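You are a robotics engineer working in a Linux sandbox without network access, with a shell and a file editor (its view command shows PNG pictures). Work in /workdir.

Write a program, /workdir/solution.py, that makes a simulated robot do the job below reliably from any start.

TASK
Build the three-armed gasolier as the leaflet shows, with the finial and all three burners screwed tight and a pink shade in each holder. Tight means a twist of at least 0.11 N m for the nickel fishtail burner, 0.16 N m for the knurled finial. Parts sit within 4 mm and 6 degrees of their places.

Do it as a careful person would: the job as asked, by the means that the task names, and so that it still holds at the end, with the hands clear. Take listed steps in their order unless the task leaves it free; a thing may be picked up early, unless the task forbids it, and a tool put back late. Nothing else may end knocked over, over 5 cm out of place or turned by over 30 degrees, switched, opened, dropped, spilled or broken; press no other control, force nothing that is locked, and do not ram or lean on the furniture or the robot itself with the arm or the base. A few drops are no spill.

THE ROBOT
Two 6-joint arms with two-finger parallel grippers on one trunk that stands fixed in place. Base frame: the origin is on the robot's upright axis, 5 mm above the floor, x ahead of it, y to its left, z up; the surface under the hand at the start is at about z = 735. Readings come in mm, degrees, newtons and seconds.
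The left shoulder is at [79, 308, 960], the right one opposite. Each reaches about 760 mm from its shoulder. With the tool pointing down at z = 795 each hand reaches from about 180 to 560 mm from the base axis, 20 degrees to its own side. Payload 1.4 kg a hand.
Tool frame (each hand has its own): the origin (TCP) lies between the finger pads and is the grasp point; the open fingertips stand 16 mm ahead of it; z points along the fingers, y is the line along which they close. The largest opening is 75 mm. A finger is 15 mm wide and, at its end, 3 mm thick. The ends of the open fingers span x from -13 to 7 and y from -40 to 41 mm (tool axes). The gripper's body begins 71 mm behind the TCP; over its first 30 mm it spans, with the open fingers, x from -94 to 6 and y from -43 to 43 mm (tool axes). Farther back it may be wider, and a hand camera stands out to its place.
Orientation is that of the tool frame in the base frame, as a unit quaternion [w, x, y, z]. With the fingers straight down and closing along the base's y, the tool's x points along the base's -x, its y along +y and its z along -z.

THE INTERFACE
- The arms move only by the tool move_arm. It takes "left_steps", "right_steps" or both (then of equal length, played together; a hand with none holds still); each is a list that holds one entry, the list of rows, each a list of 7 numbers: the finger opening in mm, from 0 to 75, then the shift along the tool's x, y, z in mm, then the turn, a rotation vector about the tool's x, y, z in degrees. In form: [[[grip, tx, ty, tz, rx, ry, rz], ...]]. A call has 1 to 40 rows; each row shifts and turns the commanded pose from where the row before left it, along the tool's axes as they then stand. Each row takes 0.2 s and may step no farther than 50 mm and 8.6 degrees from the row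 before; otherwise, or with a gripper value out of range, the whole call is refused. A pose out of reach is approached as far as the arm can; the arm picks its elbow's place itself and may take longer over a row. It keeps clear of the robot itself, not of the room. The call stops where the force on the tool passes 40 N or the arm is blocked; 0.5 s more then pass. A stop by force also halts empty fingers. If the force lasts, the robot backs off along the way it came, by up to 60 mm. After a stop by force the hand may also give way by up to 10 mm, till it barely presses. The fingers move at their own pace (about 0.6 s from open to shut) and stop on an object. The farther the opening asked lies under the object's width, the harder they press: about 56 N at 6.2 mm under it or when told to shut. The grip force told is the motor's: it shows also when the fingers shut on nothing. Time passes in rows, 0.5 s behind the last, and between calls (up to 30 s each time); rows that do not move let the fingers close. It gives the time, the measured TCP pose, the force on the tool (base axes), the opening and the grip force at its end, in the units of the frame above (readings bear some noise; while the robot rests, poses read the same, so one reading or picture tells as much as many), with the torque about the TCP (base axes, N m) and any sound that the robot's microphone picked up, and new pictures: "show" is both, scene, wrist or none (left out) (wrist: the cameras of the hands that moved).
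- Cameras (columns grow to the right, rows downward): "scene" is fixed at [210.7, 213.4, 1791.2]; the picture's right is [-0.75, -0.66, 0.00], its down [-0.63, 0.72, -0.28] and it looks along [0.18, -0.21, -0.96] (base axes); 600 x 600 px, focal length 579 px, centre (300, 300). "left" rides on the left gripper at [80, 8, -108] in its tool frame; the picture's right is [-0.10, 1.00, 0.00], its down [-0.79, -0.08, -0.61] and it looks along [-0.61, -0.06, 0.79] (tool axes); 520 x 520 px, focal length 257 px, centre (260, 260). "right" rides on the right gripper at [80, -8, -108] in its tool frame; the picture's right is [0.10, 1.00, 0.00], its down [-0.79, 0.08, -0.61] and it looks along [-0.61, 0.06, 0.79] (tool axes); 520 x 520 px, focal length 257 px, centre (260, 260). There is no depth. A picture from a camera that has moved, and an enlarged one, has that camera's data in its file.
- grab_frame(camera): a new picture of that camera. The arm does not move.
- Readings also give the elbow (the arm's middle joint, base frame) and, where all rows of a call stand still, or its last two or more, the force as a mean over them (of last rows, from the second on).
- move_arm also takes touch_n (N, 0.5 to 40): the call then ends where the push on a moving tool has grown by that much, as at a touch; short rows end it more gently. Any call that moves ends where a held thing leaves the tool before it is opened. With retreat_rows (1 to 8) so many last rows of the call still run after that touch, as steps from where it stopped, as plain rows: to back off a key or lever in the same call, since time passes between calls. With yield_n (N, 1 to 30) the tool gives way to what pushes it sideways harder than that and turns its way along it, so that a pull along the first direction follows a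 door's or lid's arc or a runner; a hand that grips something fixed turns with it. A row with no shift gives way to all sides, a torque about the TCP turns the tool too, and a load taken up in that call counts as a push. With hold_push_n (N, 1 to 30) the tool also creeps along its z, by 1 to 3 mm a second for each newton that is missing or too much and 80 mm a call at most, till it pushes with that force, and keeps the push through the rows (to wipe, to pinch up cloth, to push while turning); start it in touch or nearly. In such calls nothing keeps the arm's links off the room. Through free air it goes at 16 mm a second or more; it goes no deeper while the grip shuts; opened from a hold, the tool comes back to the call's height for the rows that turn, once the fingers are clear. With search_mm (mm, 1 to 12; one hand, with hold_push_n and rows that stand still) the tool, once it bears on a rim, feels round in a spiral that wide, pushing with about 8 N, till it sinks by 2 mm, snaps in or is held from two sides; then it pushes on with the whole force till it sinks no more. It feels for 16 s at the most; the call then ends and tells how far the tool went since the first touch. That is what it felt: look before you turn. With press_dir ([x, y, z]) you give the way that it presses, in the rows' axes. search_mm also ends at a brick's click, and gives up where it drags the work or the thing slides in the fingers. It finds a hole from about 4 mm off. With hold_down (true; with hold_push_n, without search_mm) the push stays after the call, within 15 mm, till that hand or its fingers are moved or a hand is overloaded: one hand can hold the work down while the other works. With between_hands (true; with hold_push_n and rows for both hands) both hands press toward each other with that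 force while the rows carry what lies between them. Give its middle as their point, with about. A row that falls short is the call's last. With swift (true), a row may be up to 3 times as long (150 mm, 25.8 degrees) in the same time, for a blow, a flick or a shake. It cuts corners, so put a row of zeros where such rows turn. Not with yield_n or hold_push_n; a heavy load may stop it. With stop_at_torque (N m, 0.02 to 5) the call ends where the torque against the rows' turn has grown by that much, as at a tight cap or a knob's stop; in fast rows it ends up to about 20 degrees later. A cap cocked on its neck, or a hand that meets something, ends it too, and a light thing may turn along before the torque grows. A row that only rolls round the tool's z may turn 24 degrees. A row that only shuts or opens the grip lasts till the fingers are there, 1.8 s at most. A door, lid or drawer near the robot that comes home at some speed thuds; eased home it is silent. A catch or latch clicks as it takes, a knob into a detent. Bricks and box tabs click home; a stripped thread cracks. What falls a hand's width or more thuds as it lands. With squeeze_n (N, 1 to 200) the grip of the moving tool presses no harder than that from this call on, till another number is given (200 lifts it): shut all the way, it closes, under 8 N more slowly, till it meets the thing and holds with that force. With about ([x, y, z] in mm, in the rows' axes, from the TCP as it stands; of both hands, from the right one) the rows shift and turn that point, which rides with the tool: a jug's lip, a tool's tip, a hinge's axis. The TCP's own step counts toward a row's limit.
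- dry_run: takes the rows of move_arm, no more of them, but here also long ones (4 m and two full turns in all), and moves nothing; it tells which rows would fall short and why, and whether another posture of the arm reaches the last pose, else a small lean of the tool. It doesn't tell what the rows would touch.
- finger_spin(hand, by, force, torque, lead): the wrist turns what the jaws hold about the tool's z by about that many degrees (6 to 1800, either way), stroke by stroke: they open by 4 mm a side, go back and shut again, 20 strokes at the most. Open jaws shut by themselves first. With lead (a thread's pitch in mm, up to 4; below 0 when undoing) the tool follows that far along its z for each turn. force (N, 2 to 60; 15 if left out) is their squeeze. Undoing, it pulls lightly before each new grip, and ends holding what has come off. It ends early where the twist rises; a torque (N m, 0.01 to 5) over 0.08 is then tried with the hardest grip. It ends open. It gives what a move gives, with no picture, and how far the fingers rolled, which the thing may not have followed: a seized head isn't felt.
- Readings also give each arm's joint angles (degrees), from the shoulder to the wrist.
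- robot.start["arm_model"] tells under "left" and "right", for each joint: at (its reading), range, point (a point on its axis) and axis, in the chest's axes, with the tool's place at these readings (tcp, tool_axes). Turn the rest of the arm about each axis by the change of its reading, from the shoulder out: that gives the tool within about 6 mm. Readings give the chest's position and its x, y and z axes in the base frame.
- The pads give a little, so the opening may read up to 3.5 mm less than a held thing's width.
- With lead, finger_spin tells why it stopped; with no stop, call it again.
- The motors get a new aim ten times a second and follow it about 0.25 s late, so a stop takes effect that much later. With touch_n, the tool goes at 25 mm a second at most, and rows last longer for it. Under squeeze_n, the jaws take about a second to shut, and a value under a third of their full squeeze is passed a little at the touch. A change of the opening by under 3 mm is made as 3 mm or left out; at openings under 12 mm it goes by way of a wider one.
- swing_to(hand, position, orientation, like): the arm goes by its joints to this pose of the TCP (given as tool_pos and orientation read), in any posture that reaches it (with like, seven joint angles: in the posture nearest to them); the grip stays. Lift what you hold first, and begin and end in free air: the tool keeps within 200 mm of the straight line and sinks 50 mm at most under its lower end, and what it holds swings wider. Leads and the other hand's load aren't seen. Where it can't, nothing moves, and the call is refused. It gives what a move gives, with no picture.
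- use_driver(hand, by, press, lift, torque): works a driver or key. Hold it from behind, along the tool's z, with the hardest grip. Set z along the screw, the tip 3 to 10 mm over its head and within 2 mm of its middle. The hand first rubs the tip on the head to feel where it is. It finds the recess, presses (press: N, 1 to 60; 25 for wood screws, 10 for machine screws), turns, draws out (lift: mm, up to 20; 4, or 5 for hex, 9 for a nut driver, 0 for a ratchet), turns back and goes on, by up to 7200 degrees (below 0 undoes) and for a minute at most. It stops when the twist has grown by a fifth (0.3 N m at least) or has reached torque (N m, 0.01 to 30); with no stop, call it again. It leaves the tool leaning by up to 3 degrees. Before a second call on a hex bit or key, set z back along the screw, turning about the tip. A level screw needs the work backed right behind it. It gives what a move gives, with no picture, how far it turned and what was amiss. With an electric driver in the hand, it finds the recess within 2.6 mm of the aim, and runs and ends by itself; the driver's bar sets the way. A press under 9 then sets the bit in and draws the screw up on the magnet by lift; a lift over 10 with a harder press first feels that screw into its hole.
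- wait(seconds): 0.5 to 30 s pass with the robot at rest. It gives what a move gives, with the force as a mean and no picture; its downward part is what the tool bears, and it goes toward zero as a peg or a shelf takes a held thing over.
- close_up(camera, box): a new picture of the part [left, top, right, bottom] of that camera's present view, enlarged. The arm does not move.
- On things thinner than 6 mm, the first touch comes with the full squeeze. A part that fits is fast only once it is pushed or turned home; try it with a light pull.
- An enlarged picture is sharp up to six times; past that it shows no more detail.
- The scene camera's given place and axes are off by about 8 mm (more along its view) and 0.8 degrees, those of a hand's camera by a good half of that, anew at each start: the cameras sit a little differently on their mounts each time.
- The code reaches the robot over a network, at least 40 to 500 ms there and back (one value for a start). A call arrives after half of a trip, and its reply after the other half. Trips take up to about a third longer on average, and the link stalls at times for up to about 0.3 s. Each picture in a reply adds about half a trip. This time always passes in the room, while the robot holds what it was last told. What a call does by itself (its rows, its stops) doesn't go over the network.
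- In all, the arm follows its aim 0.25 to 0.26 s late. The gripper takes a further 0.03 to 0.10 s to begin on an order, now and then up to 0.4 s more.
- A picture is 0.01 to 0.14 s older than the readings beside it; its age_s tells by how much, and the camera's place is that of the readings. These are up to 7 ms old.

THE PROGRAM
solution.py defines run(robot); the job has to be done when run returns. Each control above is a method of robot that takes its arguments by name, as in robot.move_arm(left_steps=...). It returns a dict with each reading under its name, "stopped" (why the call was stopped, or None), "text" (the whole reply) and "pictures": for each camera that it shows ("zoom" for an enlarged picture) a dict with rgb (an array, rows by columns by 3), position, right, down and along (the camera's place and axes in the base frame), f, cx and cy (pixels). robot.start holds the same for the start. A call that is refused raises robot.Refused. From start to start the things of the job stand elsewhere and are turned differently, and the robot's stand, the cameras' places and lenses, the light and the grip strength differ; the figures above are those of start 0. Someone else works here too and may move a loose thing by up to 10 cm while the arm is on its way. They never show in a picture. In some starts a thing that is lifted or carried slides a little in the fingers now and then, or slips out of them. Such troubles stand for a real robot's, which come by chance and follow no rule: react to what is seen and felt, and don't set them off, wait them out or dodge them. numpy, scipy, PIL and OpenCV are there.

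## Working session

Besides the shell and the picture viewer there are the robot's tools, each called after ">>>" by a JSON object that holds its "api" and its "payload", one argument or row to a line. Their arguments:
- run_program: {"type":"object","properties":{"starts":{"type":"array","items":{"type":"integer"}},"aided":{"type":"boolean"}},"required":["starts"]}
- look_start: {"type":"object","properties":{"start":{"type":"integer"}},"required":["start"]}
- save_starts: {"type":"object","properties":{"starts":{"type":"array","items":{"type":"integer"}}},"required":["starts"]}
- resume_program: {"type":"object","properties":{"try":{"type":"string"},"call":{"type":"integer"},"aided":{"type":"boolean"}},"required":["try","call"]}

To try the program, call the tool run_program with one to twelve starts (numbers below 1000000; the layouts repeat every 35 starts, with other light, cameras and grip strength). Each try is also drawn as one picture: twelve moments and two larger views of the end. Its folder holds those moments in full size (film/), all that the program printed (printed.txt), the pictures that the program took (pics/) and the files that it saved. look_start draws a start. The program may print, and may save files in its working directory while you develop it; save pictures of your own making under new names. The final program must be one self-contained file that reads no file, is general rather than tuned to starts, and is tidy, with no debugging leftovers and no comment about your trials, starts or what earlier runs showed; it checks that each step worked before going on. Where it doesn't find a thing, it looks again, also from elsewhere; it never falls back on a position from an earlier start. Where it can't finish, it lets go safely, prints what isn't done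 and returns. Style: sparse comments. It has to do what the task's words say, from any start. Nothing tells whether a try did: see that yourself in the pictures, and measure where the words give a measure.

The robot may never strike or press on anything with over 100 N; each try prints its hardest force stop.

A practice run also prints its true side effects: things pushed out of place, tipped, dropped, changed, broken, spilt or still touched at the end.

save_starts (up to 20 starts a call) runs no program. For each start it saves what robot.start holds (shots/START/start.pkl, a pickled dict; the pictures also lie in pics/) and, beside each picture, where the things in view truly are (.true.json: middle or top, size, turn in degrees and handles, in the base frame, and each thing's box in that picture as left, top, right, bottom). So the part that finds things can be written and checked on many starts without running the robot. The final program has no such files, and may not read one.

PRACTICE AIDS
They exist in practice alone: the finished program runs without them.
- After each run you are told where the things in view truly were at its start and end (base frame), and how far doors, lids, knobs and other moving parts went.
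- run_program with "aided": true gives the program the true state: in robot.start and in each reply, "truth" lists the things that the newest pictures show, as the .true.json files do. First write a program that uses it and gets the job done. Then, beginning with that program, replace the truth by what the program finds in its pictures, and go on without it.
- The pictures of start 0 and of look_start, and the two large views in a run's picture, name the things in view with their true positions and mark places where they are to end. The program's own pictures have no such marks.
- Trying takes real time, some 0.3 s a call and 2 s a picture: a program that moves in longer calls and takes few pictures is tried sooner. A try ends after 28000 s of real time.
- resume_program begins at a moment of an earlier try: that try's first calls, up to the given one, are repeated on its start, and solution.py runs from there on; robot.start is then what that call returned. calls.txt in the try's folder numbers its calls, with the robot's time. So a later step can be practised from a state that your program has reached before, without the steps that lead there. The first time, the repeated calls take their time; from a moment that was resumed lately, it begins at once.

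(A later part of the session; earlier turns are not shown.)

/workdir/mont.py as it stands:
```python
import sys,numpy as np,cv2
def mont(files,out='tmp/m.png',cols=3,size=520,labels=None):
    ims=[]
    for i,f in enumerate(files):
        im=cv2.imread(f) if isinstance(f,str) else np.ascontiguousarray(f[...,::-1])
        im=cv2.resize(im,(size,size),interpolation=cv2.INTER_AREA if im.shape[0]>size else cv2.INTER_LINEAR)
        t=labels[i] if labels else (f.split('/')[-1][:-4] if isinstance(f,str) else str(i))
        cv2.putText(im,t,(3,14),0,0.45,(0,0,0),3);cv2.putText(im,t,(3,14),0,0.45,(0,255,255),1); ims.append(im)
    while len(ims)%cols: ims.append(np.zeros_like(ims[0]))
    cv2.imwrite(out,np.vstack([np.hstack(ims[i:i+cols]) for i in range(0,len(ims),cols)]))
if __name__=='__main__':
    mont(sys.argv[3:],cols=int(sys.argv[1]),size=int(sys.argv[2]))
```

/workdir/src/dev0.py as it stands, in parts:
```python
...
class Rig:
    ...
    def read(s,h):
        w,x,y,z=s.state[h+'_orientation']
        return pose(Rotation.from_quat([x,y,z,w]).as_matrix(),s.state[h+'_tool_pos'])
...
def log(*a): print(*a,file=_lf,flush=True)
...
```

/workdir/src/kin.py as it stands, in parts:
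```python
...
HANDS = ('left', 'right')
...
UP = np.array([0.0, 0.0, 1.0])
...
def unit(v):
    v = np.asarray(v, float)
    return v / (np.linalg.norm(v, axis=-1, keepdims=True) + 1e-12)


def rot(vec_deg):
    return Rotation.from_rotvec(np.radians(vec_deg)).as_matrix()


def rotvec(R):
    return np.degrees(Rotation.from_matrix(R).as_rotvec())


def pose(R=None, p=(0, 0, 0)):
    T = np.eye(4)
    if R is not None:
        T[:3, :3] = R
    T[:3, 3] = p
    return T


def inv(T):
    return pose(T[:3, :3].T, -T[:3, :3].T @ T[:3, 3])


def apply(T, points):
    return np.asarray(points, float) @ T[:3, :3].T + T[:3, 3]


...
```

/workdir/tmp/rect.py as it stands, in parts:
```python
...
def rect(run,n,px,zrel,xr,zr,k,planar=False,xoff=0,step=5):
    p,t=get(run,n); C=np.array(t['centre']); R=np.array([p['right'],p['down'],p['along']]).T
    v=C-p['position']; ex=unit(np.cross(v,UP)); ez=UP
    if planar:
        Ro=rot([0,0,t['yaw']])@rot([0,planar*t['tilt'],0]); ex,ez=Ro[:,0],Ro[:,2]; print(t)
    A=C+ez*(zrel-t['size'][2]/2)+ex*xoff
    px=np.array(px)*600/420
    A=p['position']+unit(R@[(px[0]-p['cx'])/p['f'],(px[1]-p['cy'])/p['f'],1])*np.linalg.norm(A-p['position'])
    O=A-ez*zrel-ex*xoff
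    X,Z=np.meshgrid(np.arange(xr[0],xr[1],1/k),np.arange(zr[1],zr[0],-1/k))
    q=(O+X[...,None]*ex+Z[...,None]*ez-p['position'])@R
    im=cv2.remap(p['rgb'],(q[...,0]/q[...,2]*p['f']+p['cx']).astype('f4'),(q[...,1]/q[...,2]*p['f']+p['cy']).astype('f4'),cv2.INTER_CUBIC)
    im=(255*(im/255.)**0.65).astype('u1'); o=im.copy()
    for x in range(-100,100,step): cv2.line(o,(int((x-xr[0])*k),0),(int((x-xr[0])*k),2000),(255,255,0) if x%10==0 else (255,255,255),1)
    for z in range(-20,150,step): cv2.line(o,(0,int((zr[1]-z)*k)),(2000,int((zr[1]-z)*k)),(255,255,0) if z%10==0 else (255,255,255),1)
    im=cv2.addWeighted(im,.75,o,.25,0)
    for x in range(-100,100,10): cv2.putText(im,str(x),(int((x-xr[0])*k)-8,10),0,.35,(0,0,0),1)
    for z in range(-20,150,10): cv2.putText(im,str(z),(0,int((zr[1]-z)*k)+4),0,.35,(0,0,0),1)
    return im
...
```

View /workdir/tmp/m.png

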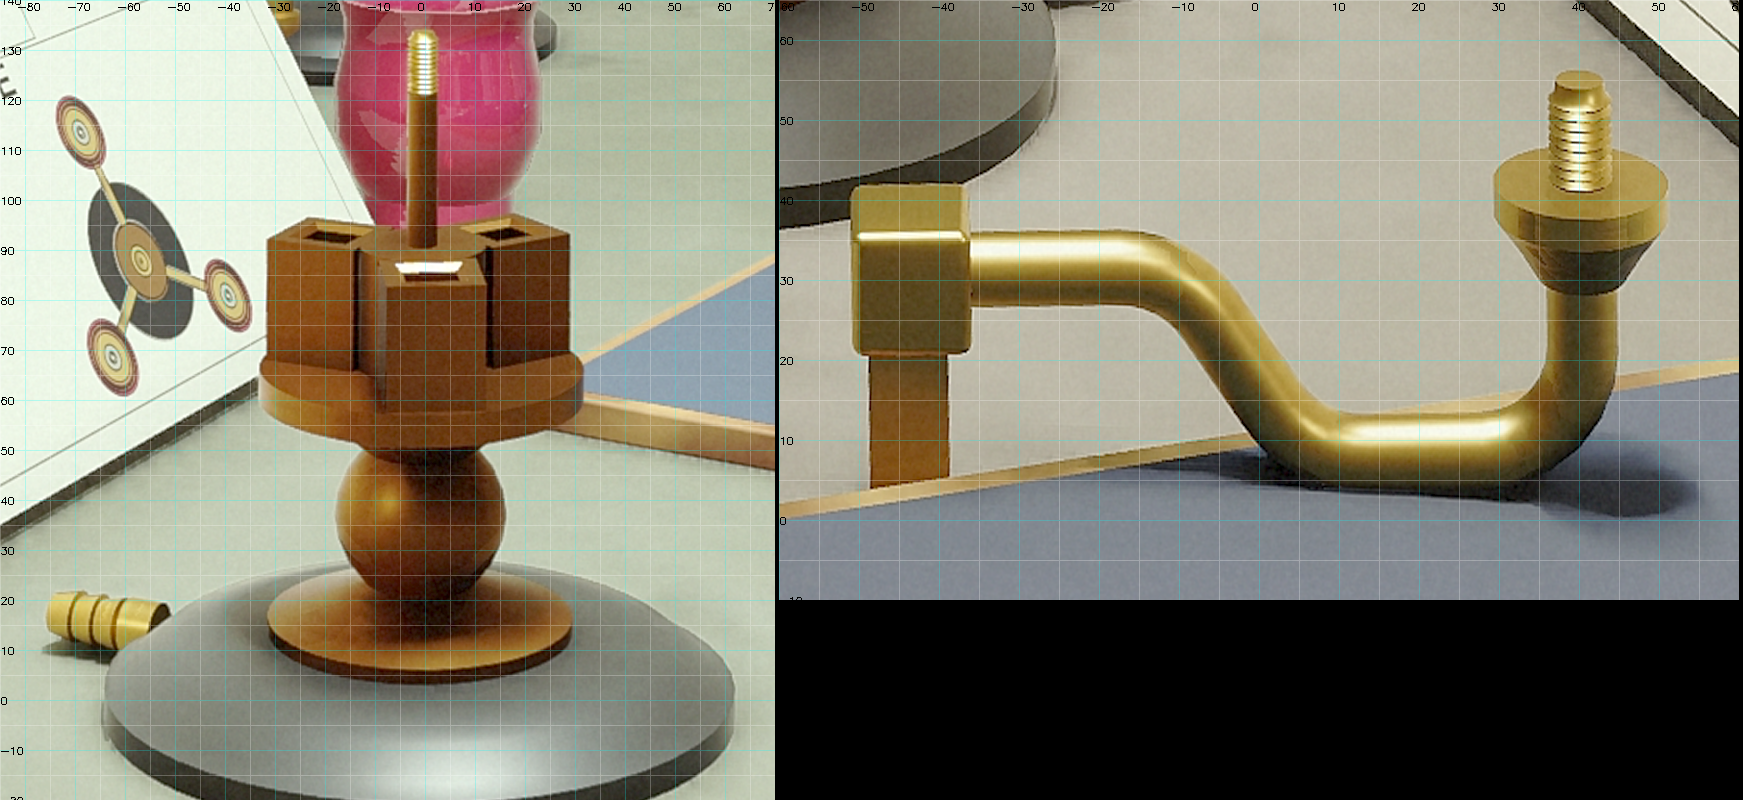

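View /workdir/tmp/m2.png

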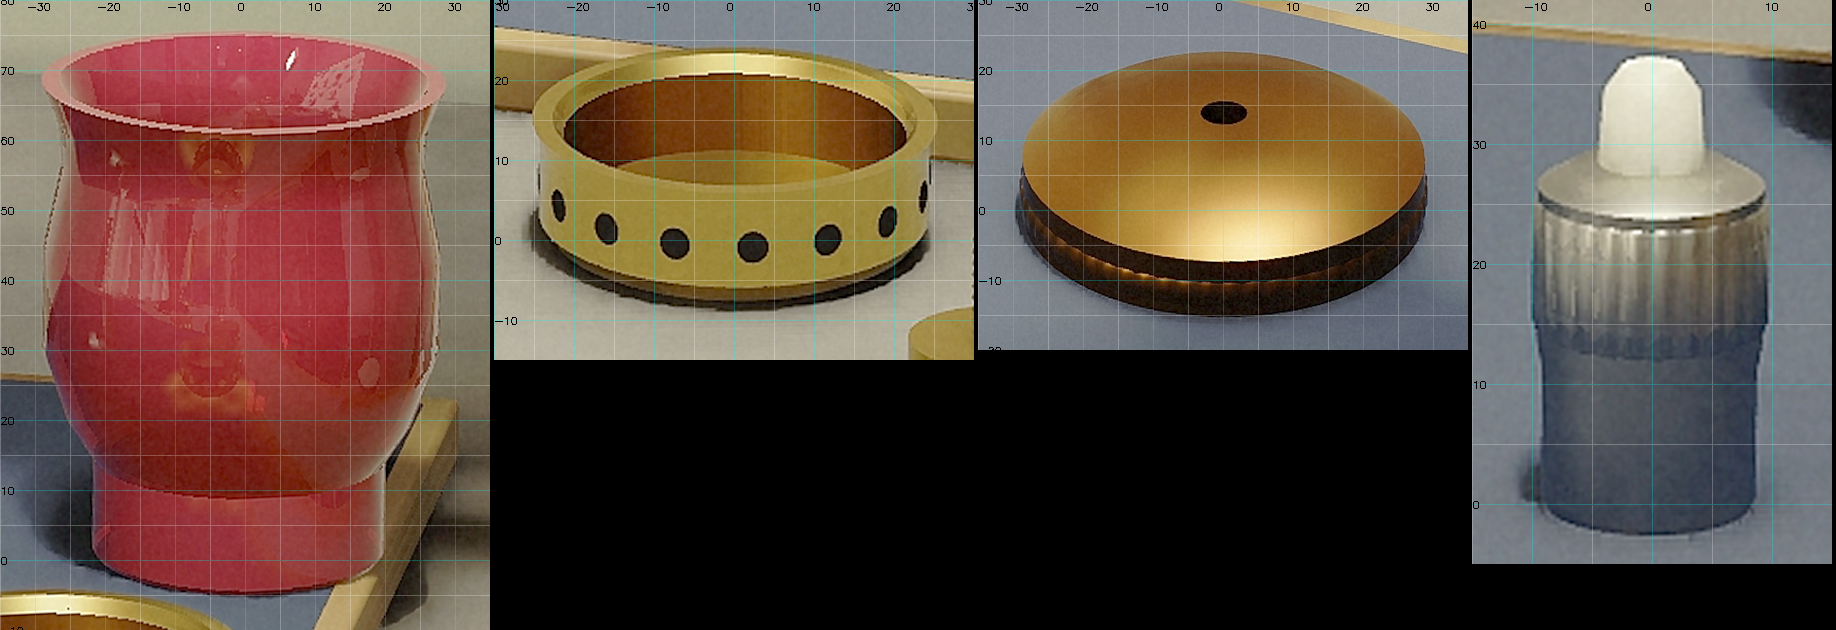

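```bash
cd /workdir; cat > src/shapes.py <<'EOF'
import cv2
from scipy.spatial import ConvexHull


def along(a, b, spacing):
    a, b = np.asarray(a, float), np.asarray(b, float)
    n = int(round(np.linalg.norm(b - a) / spacing))
    return a + (b - a) * (np.arange(n)[:, None] + 0.5) / max(n, 1)


class FlatField:
    """Signed distance to a polygon, or distance to a line, as a table."""
    CELL = 0.125

    def __init__(self, points, filled):
        self.low = points.min(0) - 12
        self.size = ((points.max(0) + 12 - self.low) / self.CELL).astype(int)
        image = np.ones(self.size[::-1], np.uint8)
        line = [np.round((points - self.low) / self.CELL * 16).astype(np.int32)]
        if filled:
            cv2.fillPoly(image, line, 0, shift=4)
        else:
            cv2.polylines(image, line, False, 0, shift=4)
        self.table = (cv2.distanceTransform(image, cv2.DIST_L2, 0)
                      - cv2.distanceTransform(1 - image, cv2.DIST_L2, 0) + 1.0 - image) * self.CELL

    def __call__(self, a, b):
        a, b = (a - self.low[0]) / self.CELL, (b - self.low[1]) / self.CELL
        i, j = np.clip(a, 0, self.size[0] - 1), np.clip(b, 0, self.size[1] - 1)
        return self.table[(j + 0.5).astype(int), (i + 0.5).astype(int)] + self.CELL * np.hypot(a - i, b - j)


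class Solid:
    """Creases are rows of: point, tangent, the two faces' normals, sharp, convex."""
    creases = np.zeros((0, 14))

    def edges(self, eye):
        c = self.creases
        sight = unit(eye - c[:, :3])
        a, b = (sight * c[:, 6:9]).sum(1), (sight * c[:, 9:12]).sum(1)
        outline = (a * b < 0) & (c[:, 13] > 0)
        keep = outline | ((c[:, 12] > 0) & (a > 0.05) & (b > 0.05))
        return np.column_stack([c[:, :6], unit(c[:, 6:9] + c[:, 9:12]), outline])[keep]


class Lathe(Solid):
    """A profile of (radius, height) pairs, running outward and up the outside, turned about the upright."""

    def __init__(self, profile, x=0.0, spacing=1.2):
        self.profile = p = np.array(profile, float).reshape(-1, 2)
        self.centre = np.array([x, 0.0, 0.0])
        self.field = FlatField(np.where(p[:, :1] > 0, p, p - [6, 0]), True)
        way = unit(np.roll(p, -1, 0) - p)
        normal = way[:, ::-1] * [1, -1]
        creases, flanks = [], []
        for i, (r, z) in enumerate(p):
            after = p[(i + 1) % len(p)]
            if normal[i, 0] > 0.05:
                flanks += [[*s, *normal[i]] for s in along(p[i], after, spacing)]
            if r > 0:
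                n = int(2 * np.pi * r / (spacing * max(1.0, r / 12) ** 0.6))
                a = np.arange(n) * 2 * np.pi / n
                out = np.column_stack([np.cos(a), np.sin(a), 0 * a])
                turn = way[i - 1, 0] * way[i, 1] - way[i - 1, 1] * way[i, 0]
                creases.append(np.column_stack(
                    [self.centre + r * out + z * UP, np.cross(UP, out)]
                    + [normal[k, 0] * out + normal[k, 1] * UP for k in (i - 1, i)]
                    + [np.full(n, way[i - 1] @ way[i] < 0.84), np.full(n, turn > 0)]))
        self.creases, self.flanks = np.vstack(creases), np.array(flanks)
        self.corners = self.creases[:, :3]

    def distance(self, x):
        return self.field(np.hypot(x[..., 0] - self.centre[0], x[..., 1]), x[..., 2])

    def edges(self, eye):
        e = eye - self.centre
        r, z, nr, nz = self.flanks.T
        cos = (nr * r + nz * (z - e[2])) / (nr * np.hypot(e[0], e[1]) + 1e-9)
        seen = np.abs(cos) < 0.999
        r, z, nr, nz = np.tile(self.flanks[seen], (2, 1)).T[..., None]
        a = np.arctan2(e[1], e[0]) + np.r_[np.arccos(cos[seen]), -np.arccos(cos[seen])]
        out = np.column_stack([np.cos(a), np.sin(a), 0 * a])
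        flanks = np.column_stack([self.centre + r * out + z * UP, nr * UP - nz * out, nr * out + nz * UP, 1 + 0 * a])
        return np.vstack([super().edges(eye), flanks])


class Hull(Solid):
    """The convex hull of some points; hollow makes it a recess in the shape's other solids."""

    def __init__(self, points, spacing=1.2, hollow=False):
        self.corners, self.hollow = np.array(points, float), hollow
        hull = ConvexHull(self.corners)
        self.planes = np.unique(hull.equations.round(5), axis=0)
        normals, creases = hull.equations[:, :3] * (-1 if hollow else 1), []
        for i, others in enumerate(hull.neighbors):
            for j in others[others > i]:
                if normals[i] @ normals[j] < 0.9999:
                    a, b = self.corners[np.intersect1d(hull.simplices[i], hull.simplices[j])]
                    pair = [UP if hollow and normals[k, 2] < -0.99 else normals[k] for k in (i, j)]
                    convex = not hollow or min(normals[i, 2], normals[j, 2]) < -0.99
                    creases += [[*s, *unit(b - a), *pair[0], *pair[1], pair[0] @ pair[1] < 0.84, convex]
                                for s in along(a, b, spacing)]
        self.creases = np.array(creases).reshape(-1, 14)

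    def distance(self, x):
        return (self.planes[:, :3] @ x.reshape(-1, 3).T + self.planes[:, 3:]).max(0).reshape(x.shape[:-1])


class Tube(Solid):
    """A round tube along a line of (x, z) pairs."""

    def __init__(self, line, radius):
        line, self.radius = np.array(line, float).reshape(-1, 2), radius
        self.field = FlatField(line, False)
        self.middle = np.insert(np.vstack([along(a, b, 1.5) for a, b in zip(line, line[1:])]), 1, 0, 1)
        self.way = unit(np.gradient(self.middle, axis=0))
        self.corners = np.vstack([self.middle + radius * d for d in np.vstack([np.eye(3), -np.eye(3)])])

    def distance(self, x):
        return np.hypot(self.field(x[..., 0], x[..., 2]), x[..., 1]) - self.radius

    def edges(self, eye):
        out = np.cross(self.way, unit(eye - self.middle))
        keep = np.linalg.norm(out, axis=1) > 0.3
        return np.vstack([np.column_stack([self.middle + self.radius * n, self.way, n, keep])[keep]
                          for n in (unit(out), -unit(out))])


def slab(*levels, T=np.eye(4)):
    """Corners of rectangles given as (half x, half y, z)."""
    return apply(T, [(i * x, j * y, z) for x, y, z in levels for i in (-1, 1) for j in (-1, 1)])


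class Shape:
    def __init__(self, solids, marks=()):
        self.solids = [s for s in solids if not getattr(s, 'hollow', False)]
        self.hollows = [s for s in solids if s not in self.solids]
        self.marks = np.array(marks, float)
        corners = np.vstack([s.corners for s in self.solids])
        self.corners = corners[ConvexHull(corners).vertices]
        self.low, self.high = corners.min(0), corners.max(0)
        self.middle = (self.low + self.high) / 2
        self.radius = np.linalg.norm(corners - self.middle, axis=1).max()

    def distance(self, x):
        d = np.min([s.distance(x) for s in self.solids], 0)
        for s in self.hollows:
            d = np.maximum(d, -np.minimum(s.distance(x), s.distance(x - UP)))
        return d

    def edges(self, eye):
        """Rows of point, tangent, outward normal and whether it is an outline, as seen from eye."""
        e = np.vstack([s.edges(eye) for s in self.solids + self.hollows])
        return e[self.distance(e[:, :3] + 0.5 * e[:, 6:9]) > 0.1]

    def hit(self, start, way, length):
        """How far each ray runs before it meets the shape; inf where it does not."""
        start = np.broadcast_to(start, way.shape)
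        a, b = (self.low - start) / (way + 1e-12), (self.high - start) / (way + 1e-12)
        t, end = np.maximum(np.minimum(a, b).max(1), 0), np.minimum(np.maximum(a, b).min(1), length)
        found, live = np.full(len(way), np.inf), np.flatnonzero(t < end)
        while len(live):
            steps = t[live, None] + 0.6 * np.arange(1 if len(live) > 2000 else 5)
            d = self.distance(start[live, None] + steps[..., None] * way[live, None])
            met = d.min(1) < 0
            found[live[met]] = t[live[met]]
            t[live] = steps[:, -1] + np.maximum(0.9 * d[:, -1], 0.6)
            live = live[~met & (t[live] < end[live])]
        return found
EOF
cat > src/parts0.py <<'EOF'
PAR=dict(
 stand=dict(prof=[0,0, 62,0, 62,4, 47,13, 30.5,14.5, 30.5,16.5, 16,22, 10,24, 14.5,28.5, 17,37, 14.5,45.5, 10,50, 24,58, 32.5,59.5, 32.5,65, 13,65, 13,90.5, 3,90.5, 3,132.8, 2,134, 0,134],
            sock=[21,9.7,65,90.5,6.8,5.4,1.5]),
 arm=dict(prof=[0,29.5, 4.8,29.5, 9,36.5, 11,37.5, 11,42, 4,42, 4,53.3, 2.9,55, 0,55], x=[85.0],
          box=[7.5,23,38,5,1.5,4], tube=[7,31.5, 28,31.5, 33,30.3, 37.5,26.5, 47,13.8, 51,10.3, 56,9, 72,9, 78,10.3, 83,14.5, 85,21, 85,30], tr=[4.4]),
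 holder=dict(prof=[4.3,0, 23.5,0, 24.6,1.8, 24.6,13.5, 25.5,15, 23.3,15, 21.7,13.3, 21.7,2.5, 4.3,2.5]),
 cover=dict(prof=[3.3,0, 29,0, 29,7.5, 20,11, 10,13.3, 3.3,14]),
 burner=dict(prof=[0,10, 4,10, 4,0, 8.2,0, 9,1, 9,13.5, 9.6,15.5, 9.6,26.3, 4.4,28.8, 4.1,34.8, 2.2,37, 0,37]),
 finial=dict(prof=[0,10, 3,10, 3,0, 9,0, 12,3, 12,12.5, 5.5,16.5, 5.2,18.5, 7.8,22.5, 5.8,28, 1.5,34, 0,34]),
 shade=dict(prof=[18.3,0, 20,0, 20.8,1, 20.8,13.5, 25,20.5, 28,31, 28,43, 25.8,54, 26,62, 29,68, 26.5,68, 23.5,62, 23.3,54, 25.5,43, 25.5,31, 22.5,20.5, 18.3,13.5]),
 board=dict(box=[135,145,9.4,5]),
)
def build(kind,P=None):
    P=P or PAR[kind]
    if kind=='stand':
        c,w,z0,z1,a,b,d=P['sock']; S=[Lathe(P['prof'],spacing=1.5)]
        for k in range(3):
            T=pose(rot([0,0,180+120*k]))@pose(None,(c,0,0))
            S+=[Hull(slab((w,w,z0),(w,w,z1),T=T),1.5),Hull(slab((a,a,z1),(b,b,z1-d),T=T),1.5,True),Hull(slab((b,b,z0),(b,b,z1-d),T=T),1.5,True)]
        return Shape(S)
    if kind=='arm':
        w,z0,z1,t,c,t2=P['box']
        return Shape([Lathe(P['prof'],P['x'][0]),Hull(slab((w,w,z0),(w,w,z1))),Hull(slab((t2,t2,0),(t,t,c),(t,t,z0+1))),Tube(P['tube'],P['tr'][0])])
    if kind=='board':
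        a,b,h,e=P['box']
        return Shape([Hull(slab((a,b,0),(a,b,h-.4)),8),Hull(slab((a-e,b-e,1),(a-e,b-e,h)),8)])
    return Shape([Lathe(P['prof'],spacing=1.0 if kind in('burner','finial') else 1.3)])
EOF
cat > off.py <<'EOF'
import sys,pickle,json,glob,os,time
for f in ('kin','shapes','parts0'): exec(open(f'/workdir/src/{f}.py').read())
if os.path.exists('/workdir/par.json'): PAR.update(json.load(open('/workdir/par.json')))
from mont import mont
np.set_printoptions(precision=2,suppress=True,linewidth=200)
SH={k:build(k) for k in PAR}
class View:
    def __init__(s,p,rgb):
        s.rgb=rgb; s.f=p['f']; s.c=np.array([p['cx'],p['cy']])-0.5
        U,_,V=np.linalg.svd(np.array([p['right'],p['down'],p['along']]).T); s.T0=pose(U@V,p['position']); s.T=s.T0.copy(); s.W=rgb.shape[0]; s._g={}
    def img(s,sig):
        if sig not in s._g: s._g[sig]=np.log(cv2.GaussianBlur(s.rgb.astype('f4'),(0,0),sig)+40)
        return s._g[sig]
    def px(s,X): return X[...,:2]/X[...,2:]*s.f+s.c
def visible(v,objs,i,T=None):
    T=v.T if T is None else T
    sh,To=objs[i]; e=sh.edges(apply(inv(To),T[:3,3])); M=inv(T)@To
    X=apply(M,e[:,:3]); u=v.px(X); k=(X[:,2]>20)&(u>3).all(1)&(u<v.W-4).all(1); e=e[k]
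    P=apply(To,e[:,:3]+0.45*e[:,6:9]); w=T[:3,3]-P; L=np.linalg.norm(w,axis=1); w/=L[:,None]; ok=np.ones(len(e),bool)
    for s2,T2 in objs:
        if not ok.any(): break
        ok[ok]=np.isinf(s2.hit(apply(inv(T2),P[ok]),w[ok]@T2[:3,:3],L[ok]))
    return e[ok]
def geom(v,M,e):
    X=apply(M,e[:,:3]); u=v.px(X); t=unit(v.px(X+0.01*e[:,3:6]@M[:3,:3].T)-u); n=t[:,::-1]*[1,-1]
    n*=np.where(((v.px(X+0.01*e[:,6:9]@M[:3,:3].T)-u)*n).sum(1)<0,-1,1)[:,None]
    G=np.column_stack([n,-(n*X[:,:2]).sum(1)/X[:,2]])*(v.f/X[:,2:])
    return X,u,n,G
def strength(v,u,n,R,sig=0.8,step=1.0):
    d=np.arange(-R-1,R+2)*step; t=n[:,::-1]*[1,-1]; im=v.img(sig); S=0
    for a in (-2,0,2):
        p=(u[:,None]+a*step*t[:,None]+d[None,:,None]*n[:,None]).astype('f4')
        S=S+cv2.remap(im,p[...,0],p[...,1],cv2.INTER_LINEAR,borderMode=cv2.BORDER_REPLICATE)/3
    return np.linalg.norm(S[:,2:]-S[:,:-2],axis=2)
def peaks(S,step=1.0,thr=0.03):
    a,b,c=S[:,:-2],S[:,1:-1],S[:,2:]; pk=(b>a)&(b>=c)&(b>thr)
    off=(np.arange(b.shape[1])-(b.shape[1]-1)/2+np.where(pk,0.5*(a-c)/(a-2*b+c-1e-9),0))*step
    mx=cv2.dilate(S,np.ones((1,7)))[:,1:-1]
    return off,np.where(pk&(b>0.4*mx),b/(b+0.1),0)
def draw(v,objs,T=None,k=1):
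    T=v.T if T is None else T
    im=cv2.resize(v.rgb,None,fx=k,fy=k)
    for i,(sh,To) in enumerate(objs):
        for u in v.px(apply(inv(T)@To,visible(v,objs,i,T)[:,:3])): cv2.circle(im,tuple(np.round(((u+.5)*k-.5)*16).astype(int)),10,(0,255,0),-1,cv2.LINE_AA,4)
    return im
def kind_of(t): return t['name'].split()[-1]
def truth_pose(t,az=None):
    k=kind_of(t); R=rot([0,0,t['yaw']]); c=np.array([0,0,t['size'][2]/2.])
    if k=='stand': R=rot([0,0,t['yaw']+90]); c[0]=10
    if k=='arm': c[0]=44.25; R=R@rot([0,t['tilt'],0])
    elif az is not None: R=rot([0,0,az])@rot([0,t['tilt'],0])
    return pose(R,t['centre']-R@c)
def nudge(T,d,c):
    R=rot(d[3:]); return pose(R@T[:3,:3],R@(T[:3,3]-c)+c+d[:3])
EOF
cat > tmp/t2.py <<'EOF'
exec(open('off.py').read())
def single(v,k,T):
    sh=SH[k]; e=visible(v,[(sh,T)],0); X,u,n,G=geom(v,inv(v.T)@T,e)
    im=v.img(3); gx=cv2.Sobel(im,-1,1,0);gy=cv2.Sobel(im,-1,0,1); mag=np.sqrt((gx**2+gy**2).sum(2))+0.08
    best=[]
    for dx in range(-100,101,4):
        for dy in range(-100,101,4):
            p=np.clip((u[::3]+[dx,dy]).astype(int),0,v.W-1); i=(p[:,1],p[:,0])
            best.append((np.mean((np.linalg.norm(gx[i]*n[::3,:1]+gy[i]*n[::3,1:],axis=1)/mag[i])**4),dx,dy))
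    sc,dx,dy=max(best); T=T.copy(); T[:3,3]+=v.T[:3,:3]@[dx,dy,0]*X[:,2].mean()/v.f
    return sc,T
def refine(v,k,T):
    sh=SH[k]; tot=np.zeros(6)
    for R in (10,10,6,6,4,3,3):
        e=visible(v,[(sh,T)],0); X,u,n,G=geom(v,inv(v.T)@T,e); off,w=peaks(strength(v,u,n,R+1,1.0))
        w=w*np.exp(-.5*(off/(R/2))**2); j=w.argmax(1); r=off[np.arange(len(j)),j]; w=w.max(1)
        c=apply(T,sh.middle); Gw=G@v.T[:3,:3].T; J=np.hstack([Gw,np.radians(np.cross(apply(T,e[:,:3])-c,Gw))])
        Pr=np.diag([.1,.1,.1,20,20,20.]); a=unit(c-v.T[:3,3]); Pr[:3,:3]+=30*np.outer(a,a)
        d=np.linalg.solve(J.T@(J*w[:,None])+Pr,J.T@(w*r)-Pr@tot); tot+=d; T=nudge(T,d,c)
    return T
ims=[]
for run,n in [(10,1),(5,1),(5,8),(5,2),(5,7),(5,9),(5,11),(5,13),(5,15),(31,6),(31,14),(31,4)]:
    L=pickle.load(open(f'runs/006_start{run}/log.pkl','rb')); v=View(L[n]['pictures']['zoom'],cv2.imread(f'runs/006_start{run}/'+L[n]['file'])[...,::-1].copy()); t=L[0]['truth'][n-1]; k=kind_of(t)
    t0=time.time()
    sc,T=max((single(v,k,truth_pose(t,az)) for az in (range(0,360,15) if t['tilt']>10 else [None])),key=lambda x:x[0])
    t1=time.time();T=refine(v,k,T); print(k,round(sc,2),T[:3,2],time.time()-t1); ims.append(draw(v,[(SH[k],T)]))
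mont(ims,cols=4,size=480)
EOF
python3 tmp/t2.py
```

```text
stand 0.32 [-0.  0.  1.] 0.0974118709564209
stand 0.33 [-0.02  0.01  1.  ] 0.08646965026855469
arm 0.29 [0.05 0.03 1.  ] 0.023321866989135742
arm 0.25 [ 0.03 -0.04  1.  ] 0.025507688522338867
shade 0.51 [-0.01  0.01  1.  ] 0.01893019676208496
holder 0.49 [-0.01 -0.    1.  ] 0.014639139175415039
cover 0.69 [-0.01  0.01  1.  ] 0.01750969886779785
burner 0.44 [-0.   -0.01  1.  ] 0.012659311294555664
finial 0.31 [ 0.81  0.44 -0.39] 0.01482534408569336
holder 0.64 [-0. -0.  1.] 0.016651153564453125
burner 0.31 [ 0.26 -0.97 -0.  ] 0.012396097183227539
shade 0.3 [-0.3   0.95  0.02] 0.020674943923950195
```

View /workdir/tmp/m.png

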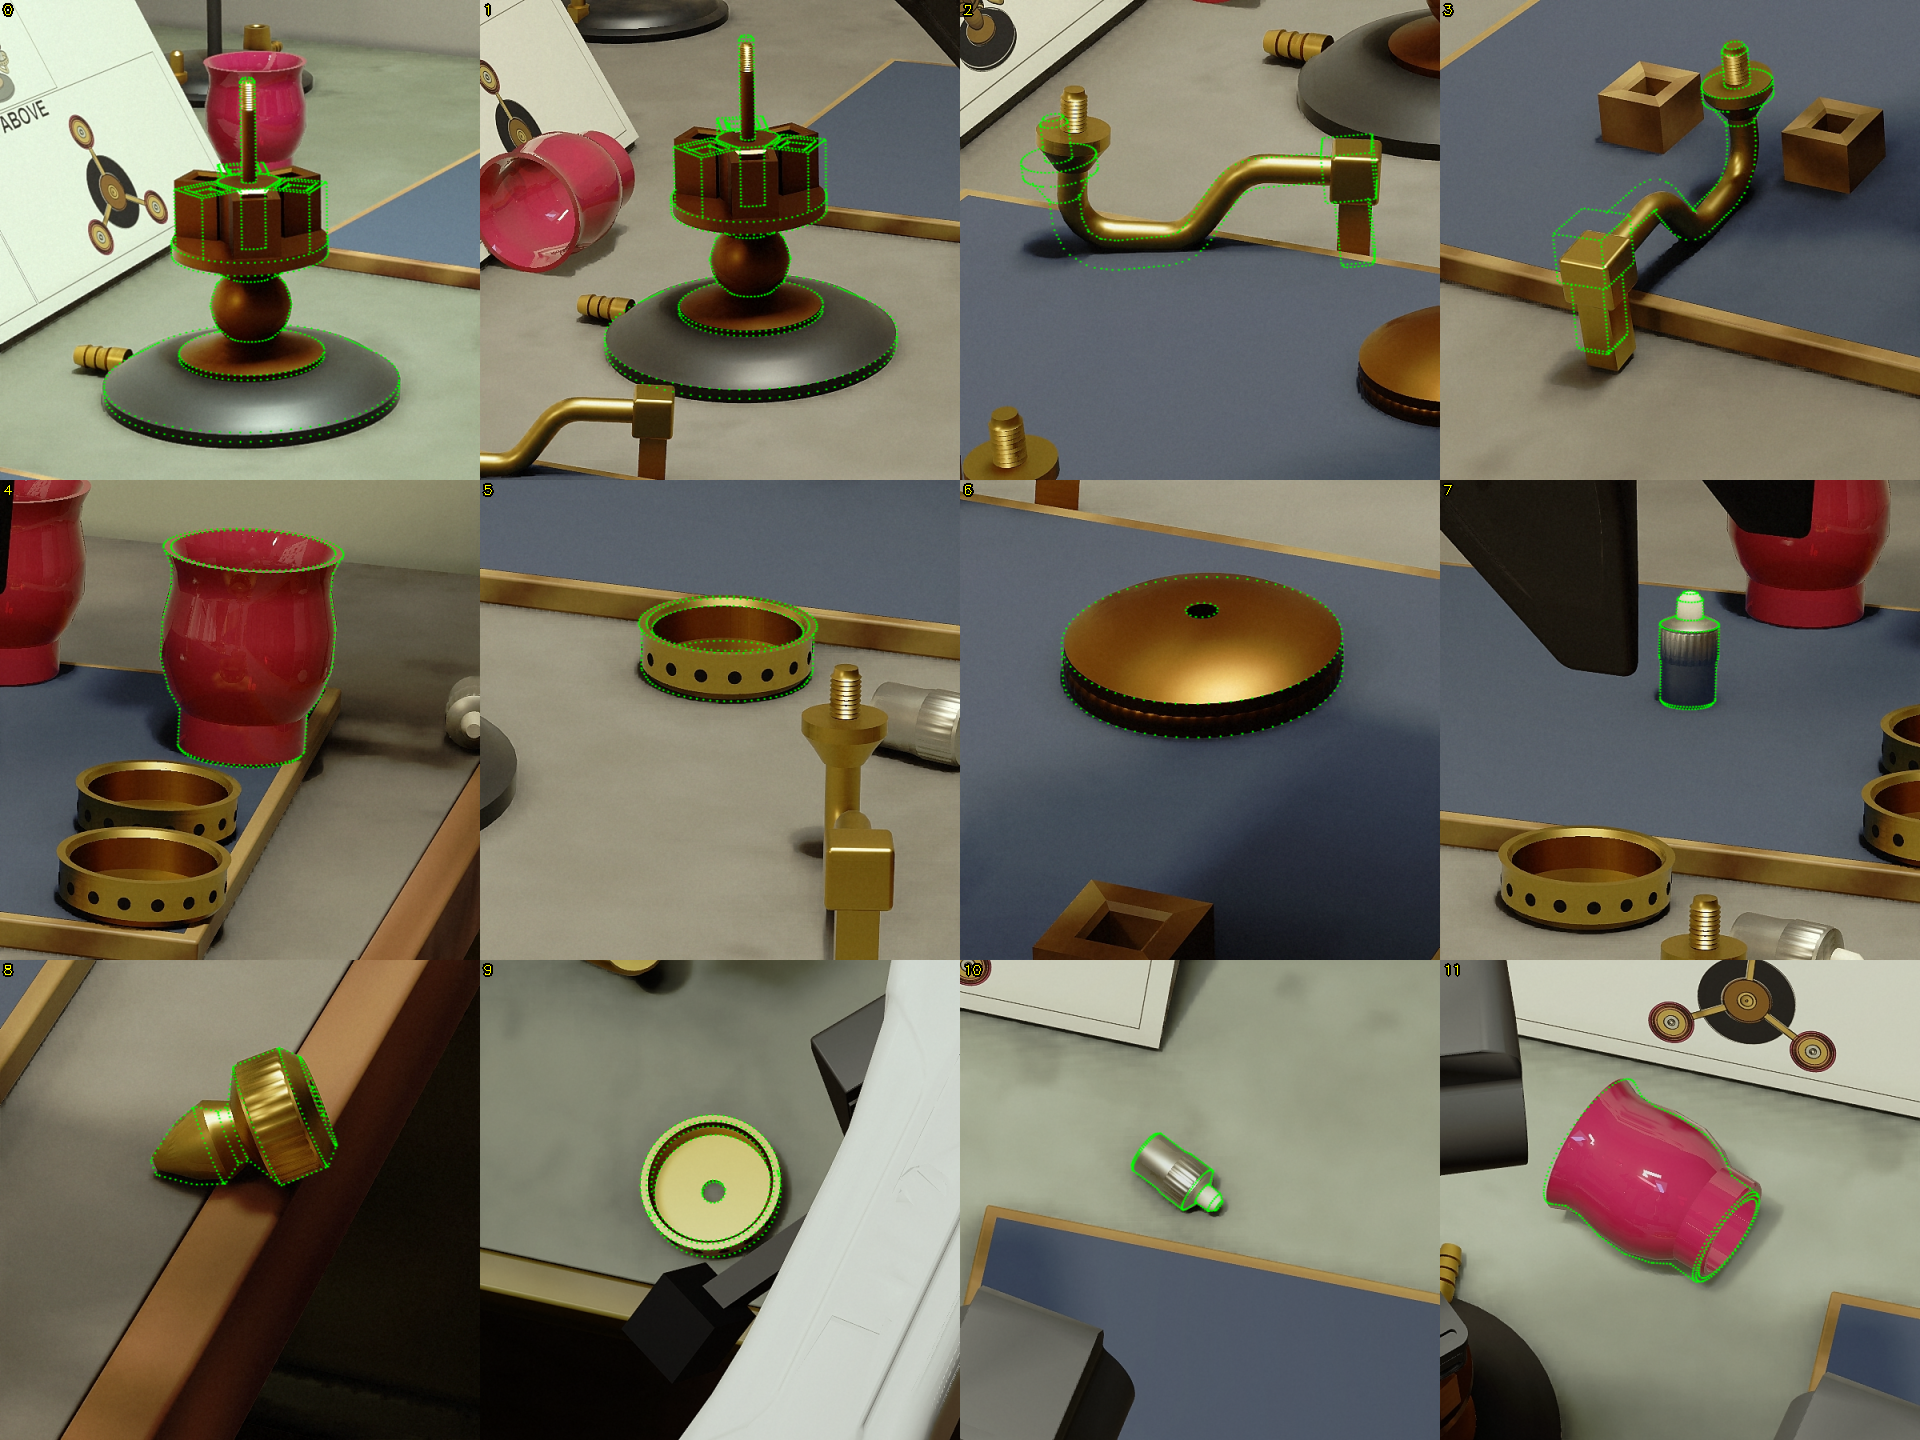

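```bash
cd /workdir; sed -i 's/180+120\*k/120*k/' src/parts0.py; cat >> off.py <<'EOF'
CAM={}
for h in HANDS:
    d=pickle.load(open('/workdir/shots/0/start.pkl','rb')) if h=='left' else d
    w,x,y,z=d[h+'_orientation']; CAM[h]=inv(pose(Rotation.from_quat([x,y,z,w]).as_matrix(),d[h+'_tool_pos']))@View(d['pictures'][h],d['pictures'][h]['rgb']).T0
def grip_mask(h):
    f=f'/workdir/tmp/mask_{h}.png'
    if not os.path.exists(f):
        m=np.mean([pickle.load(open(f'/workdir/shots/{s}/start.pkl','rb'))['pictures'][h]['rgb'].max(2)<60 for s in range(35)],0)>0.35
        m[:205]=0; m=m.astype('u1'); m[330:]=cv2.dilate(m,np.ones((60,60)))[330:]; cv2.imwrite(f,cv2.dilate(m,np.ones((17,17)))*255)
    return cv2.imread(f,0)>0
GM={h:grip_mask(h) for h in HANDS}
def unmasked(v,X):
    if v.cam=='scene': return np.ones(len(X),bool)
    u=np.clip(X[:,:2]/X[:,2:]*257.2+260,0,519).astype(int); return ~GM[v.cam][u[:,1],u[:,0]]
def orient(v,sig):
    key=('o',sig)
    if key not in v._g:
        im=v.img(1.0); gx=cv2.Sobel(im,-1,1,0);gy=cv2.Sobel(im,-1,0,1); a=(gx*gx).sum(2);b=(gy*gy).sum(2);c=(gx*gy).sum(2); m=a+b+0.15
        v._g[key]=cv2.GaussianBlur(np.dstack([(a-b)/m,2*c/m]),(0,0),sig)
    return v._g[key]
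def oscore(v,u,n,sig):
    O=orient(v,sig); p=np.round(u).astype(int); ok=((p>=0)&(p<v.W)).all(-1); p=np.clip(p,0,v.W-1); o=O[p[...,1],p[...,0]]
    return ((o[...,0]*(n[:,0]**2-n[:,1]**2)+o[...,1]*2*n[:,0]*n[:,1])*ok)
def coarse_cam(v,objs,rng=40,rr=7):
    U=[];N=[]
    for i,(sh,To) in enumerate(objs):
        e=visible(v,objs,i)
        if sh.radius<150: e=e[e[:,9]>0][::2]
        X,u,n,G=geom(v,inv(v.T)@To,e); k=unmasked(v,X); U.append(X[k]);N.append(n[k])
    X=np.vstack(U);n=np.vstack(N)
    if len(X)<60: return 0
    k=np.random.permutation(len(X))[:500]; X=X[k];n=n[k]
    best=np.zeros(6); sd=np.array([8,8,8,2.5,2.5,2.5])*rng/40; r=np.random.default_rng(0); P=np.zeros((1,6))
    for it,sig in enumerate((5,5,3,3,3,2,2,1.2,1.2)):
        P=np.vstack([P,P[r.integers(len(P),size=2500 if it==0 else 600)]]); P[30:]+=r.normal(size=P[30:].shape)*sd*(1 if it==0 else 0.45*0.75**it)
        Y=X@rot(P[:,3:])-P[:,None,:3]; sc=oscore(v,v.px(Y),n,sig).mean(1); o=np.argsort(-sc)[:30]; P=P[o]
    R=rot(P[0,3:]); v.T=v.T@pose(R,R@P[0,:3]); return sc.max()
def match(v,objs,i,R,e=None):
    sh,To=objs[i]; e=visible(v,objs,i) if e is None else e; X,u,n,G=geom(v,inv(v.T)@To,e); k=unmasked(v,X)
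    if k.sum()<8: return None
    e,X,u,n,G=e[k],X[k],u[k],n[k],G[k]
    off,w=peaks(strength(v,u,n,int(R*1.5)+2)); w=w*np.exp(-.5*(off/(R/1.5))**2); j=w.argmax(1); r=off[np.arange(len(j)),j]; w=w.max(1)**2/(w.sum(1)+0.1)
    return e,apply(To,e[:,:3]),G@v.T[:3,:3].T,r,w
def bundle(groups,objs,sds,Rs=(4,3,2,1.5,1.2),keep=None,nominal=None):
    """groups: lists of views sharing one pose; sds: per object prior sd (6)"""
    nominal=nominal or [o[1].copy() for o in objs]; no=len(objs); N=6*(no+len(groups)); E={}
    for it,R in enumerate(Rs):
        H=np.zeros((N,N)); g=np.zeros(N); recs=[]
        for i,(sh,To) in enumerate(objs):
            d=np.r_[apply(To,sh.middle)-apply(nominal[i],sh.middle),rotvec(To[:3,:3]@nominal[i][:3,:3].T)]; p=1/np.array(sds[i],float)**2; H[6*i:6*i+6,6*i:6*i+6]+=np.diag(p); g[6*i:6*i+6]-=p*d
        for a,vs in enumerate(groups):
            o=6*(no+a); H[o:o+6,o:o+6]+=np.diag([.1,.1,.1,1,1,1]); sw=0;sn=0
            for v in vs:
                for i,(sh,To) in enumerate(objs):
                    if it in(0,3): E[id(v),i]=visible(v,objs,i)
                    if len(E[id(v),i])<8: continue
                    m=match(v,objs,i,R,E[id(v),i])
                    if m is None: continue
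                    e,P,G,r,w=m; sw+=(w*(abs(r)<1)).sum(); sn+=len(w); w=w*0.3
                    J=np.hstack([G,np.radians(np.cross(P-apply(To,sh.middle),G)),-G,-np.radians(np.cross(P-v.T[:3,3],G))]); ix=np.r_[6*i:6*i+6,o:o+6]
                    H[np.ix_(ix,ix)]+=J.T@(J*w[:,None]); g[ix]+=J.T@(w*r); recs.append((v,i,e,G,r,w,J,ix))
            vs[0].score=sw/(sn+1); vs[0].n=sn
        d=np.linalg.solve(H,g)
        for i,(sh,To) in enumerate(objs): objs[i]=(sh,nudge(To,d[6*i:6*i+6],apply(To,sh.middle)))
        for a,vs in enumerate(groups):
            T=nudge(vs[0].T,d[6*(no+a):6*(no+a)+6],vs[0].T[:3,3])
            for v in vs: v.T=T
    C=np.linalg.inv(H)
    for a,vs in enumerate(groups): o=6*(no+a); vs[0].cov=C[o:o+6,o:o+6]
    return recs,H,d
EOF
cat > tmp/t3.py <<'EOF'
exec(open('off.py').read())
out=[]
for run in ('005_start0','005_start2','005_start4'):
    L=pickle.load(open(f'runs/{run}/log.pkl','rb')); files=sorted(glob.glob(f'runs/{run}/pics/*.png'))[3:]
    tr={}
    for e in L:
        for t in e['truth']: tr[t['name'],tuple(np.round(np.array(t['centre'])/10))]=t
    objs=[(SH[kind_of(t)],truth_pose(t)) for t in tr.values() if t['tilt']==0 or (t['tilt']==3)]
    groups=[]
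    for e in L[1:]:
        if e['pictures']:
            v=View(list(e['pictures'].values())[0],cv2.imread(files.pop(0))[...,::-1].copy()); v.cam=e['kw']['camera']; v.e=e
            if e['call']=='grab_frame': groups.append([v])
            else: groups[-1].append(v)
    t0=time.time()
    for g in groups:
        g[0].sc=coarse_cam(g[0],objs)
        for v in g: v.T=g[0].T
    t1=time.time()
    bundle(groups,objs,[[.3,.3,.3,.1,.1,.3]]*len(objs),(6,4,3,2,1.5,1.2,1.2)); print(run,len(objs),t1-t0,time.time()-t1,{t['name'] for t in tr.values()} if run[-1]=='0' else '')
    for g in groups:
        v=g[0]; A=v.T@inv(CAM[v.cam]); B=v.T0@inv(CAM[v.cam])
        if run[-1]=='0': print(v.cam[0],f'{v.sc:.2f} {v.score:.2f} {v.n}',A[:3,3]-B[:3,3],rotvec(B[:3,:3].T@A[:3,:3]),np.sqrt(np.diag(v.cov)),v.e[v.cam+'_joint angles'])
        out.append((run,v.cam,v.score,v.T,v.T0,v.cov,v.e))
    if run[-1]=='0': mont([draw(g[0],objs) for g in groups[2:20:3]],cols=3,size=520)
pickle.dump(out,open('tmp/cams.pkl','wb'))
EOF
python3 tmp/t3.py
```

```text
005_start0 13 5.932814121246338 3.4364819526672363 {'nickel fishtail burner', 'gasolier glass parts board', 'gasolier arm parts board', 'pink tulip shade', 'knurled finial', 'scroll arm', 'pierced glass holder', 'gasolier stand', 'bronze hub cover'}
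l 0.55 0.43 2290 [ 2.39  2.38 -4.8 ] [1.   1.49 1.57] [0.51 0.73 0.53 0.12 0.1  0.06] [-33.4, 12.8, 0.0, 96.6, 61.3, 89.8, -3.9]
l 0.61 0.40 811 [ 2.57  7.26 -5.9 ] [1.35 1.8  1.  ] [0.61 0.8  0.77 0.16 0.16 0.08] [-25.7, 20.9, 0.0, 86.5, 48.2, 88.0, -4.4]
l 0.68 0.49 1385 [ 2.93  4.9  -4.37] [0.38 1.31 1.37] [0.43 0.37 0.38 0.07 0.1  0.05] [-0.4, 18.7, 0.0, 91.9, 40.1, 89.4, -0.7]
l 0.65 0.47 2080 [-2.99  4.22 -4.03] [-0.53  1.06  1.8 ] [0.46 0.47 0.32 0.09 0.09 0.05] [-2.0, 16.1, 0.0, 96.6, 61.8, 98.4, 56.8]
l 0.55 0.45 2562 [ 4.61 -0.2  -4.5 ] [0.9  0.55 1.07] [0.42 0.37 0.3  0.07 0.08 0.04] [1.6, 16.1, 0.0, 96.8, 62.0, 81.7, -57.3]
l 0.61 0.53 1483 [ 2.64  2.96 -4.02] [0.31 0.85 1.64] [0.6  0.45 0.46 0.06 0.13 0.04] [0.0, 6.0, 0.0, 116.7, 57.9, 89.5, -0.8]
l 0.58 0.45 5641 [ 5.36  5.91 -4.59] [-0.07  1.4   1.44] [0.3  0.26 0.28 0.04 0.06 0.03] [30.3, 4.4, 0.0, 106.4, 49.4, 89.8, 0.8]
l 0.60 0.38 3677 [ 4.98  3.65 -4.77] [0.19 1.52 1.81] [0.33 0.28 0.29 0.04 0.07 0.04] [23.8, 7.1, 0.0, 106.7, 25.3, 89.1, -0.9]
l 0.55 0.39 5136 [ 5.78 -3.49 -2.36] [0.9  0.63 0.74] [0.29 0.18 0.3  0.03 0.06 0.03] [1.9, -3.9, 0.0, 134.6, 25.0, 45.0, -57.7]
l 0.57 0.46 4033 [ 2.52  2.45 -3.88] [0.58 0.89 1.59] [0.5  0.39 0.45 0.05 0.09 0.04] [-6.8, -7.1, 0.0, 112.7, 64.1, 88.2, -7.5]
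r 0.75 0.45 1053 [ 4.05  6.18 -4.99] [1.89 4.65 2.21] [0.74 1.15 0.66 0.21 0.14 0.06] [-33.4, 11.4, 0.0, 98.1, 61.0, 89.7, -3.5]
r 0.76 0.51 162 [-8.65  5.76  0.67] [2.4  3.33 3.13] [2.88 2.16 2.95 0.38 0.45 0.22] [-25.8, 20.8, 0.0, 87.6, 47.0, 87.9, -4.4]
r 0.65 0.39 949 [ 2.75 -2.11 -9.15] [2.3  4.17 2.58] [0.74 0.88 0.45 0.14 0.14 0.11] [-0.3, 19.0, 0.0, 91.8, 39.8, 89.6, -0.4]
r 0.62 0.41 1508 [ 2.   -3.58 -4.23] [ 4.87 -0.04  1.43] [0.48 0.48 0.28 0.09 0.1  0.04] [-1.9, 16.4, 0.0, 96.5, 61.6, 98.6, 56.9]
r 0.59 0.32 2242 [ 0.09  0.02 -2.79] [-1.62  4.38  3.12] [0.64 0.5  0.37 0.1  0.1  0.06] [1.7, 16.4, 0.0, 96.7, 61.7, 81.8, -57.2]
r 0.50 0.34 2595 [ 3.71 -0.68 -1.16] [2.96 3.74 2.12] [0.59 0.48 0.28 0.08 0.12 0.04] [0.5, 6.1, 0.0, 116.7, 57.8, 89.7, -0.5]
r 0.49 0.37 4676 [ 6.88 -8.74 -5.69] [3.08 4.28 2.36] [0.37 0.27 0.32 0.04 0.07 0.03] [30.0, 5.0, 0.0, 105.6, 49.8, 89.7, 0.8]
r 0.46 0.33 3867 [  5.95  -4.39 -11.04] [2.5  4.31 2.24] [0.3  0.24 0.28 0.04 0.06 0.03] [23.6, 7.3, 0.0, 106.7, 25.5, 89.0, -1.3]
r 0.46 0.34 5571 [ 2.03  2.31 -9.78] [-1.32  4.04  5.36] [0.24 0.18 0.22 0.03 0.05 0.03] [2.0, -3.7, 0.0, 134.1, 25.3, 44.9, -58.0]
r 0.55 0.35 4176 [ 1.99  0.41 -2.89] [2.12 4.16 2.35] [0.53 0.46 0.32 0.06 0.09 0.03] [-6.5, -6.7, 0.0, 112.3, 64.2, 88.3, -7.2]
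005_start2 12 6.232079267501831 3.7049102783203125 Traceback (most recent call last):
  File "/workdir/tmp/t3.py", line 8, in <module>
    objs=[(SH[kind_of(t)],truth_pose(t)) for t in tr.values() if t['tilt']==0 or (t['tilt']==3)]
           ~~^^^^^^^^^^^^
KeyError: 'leaflet'
```

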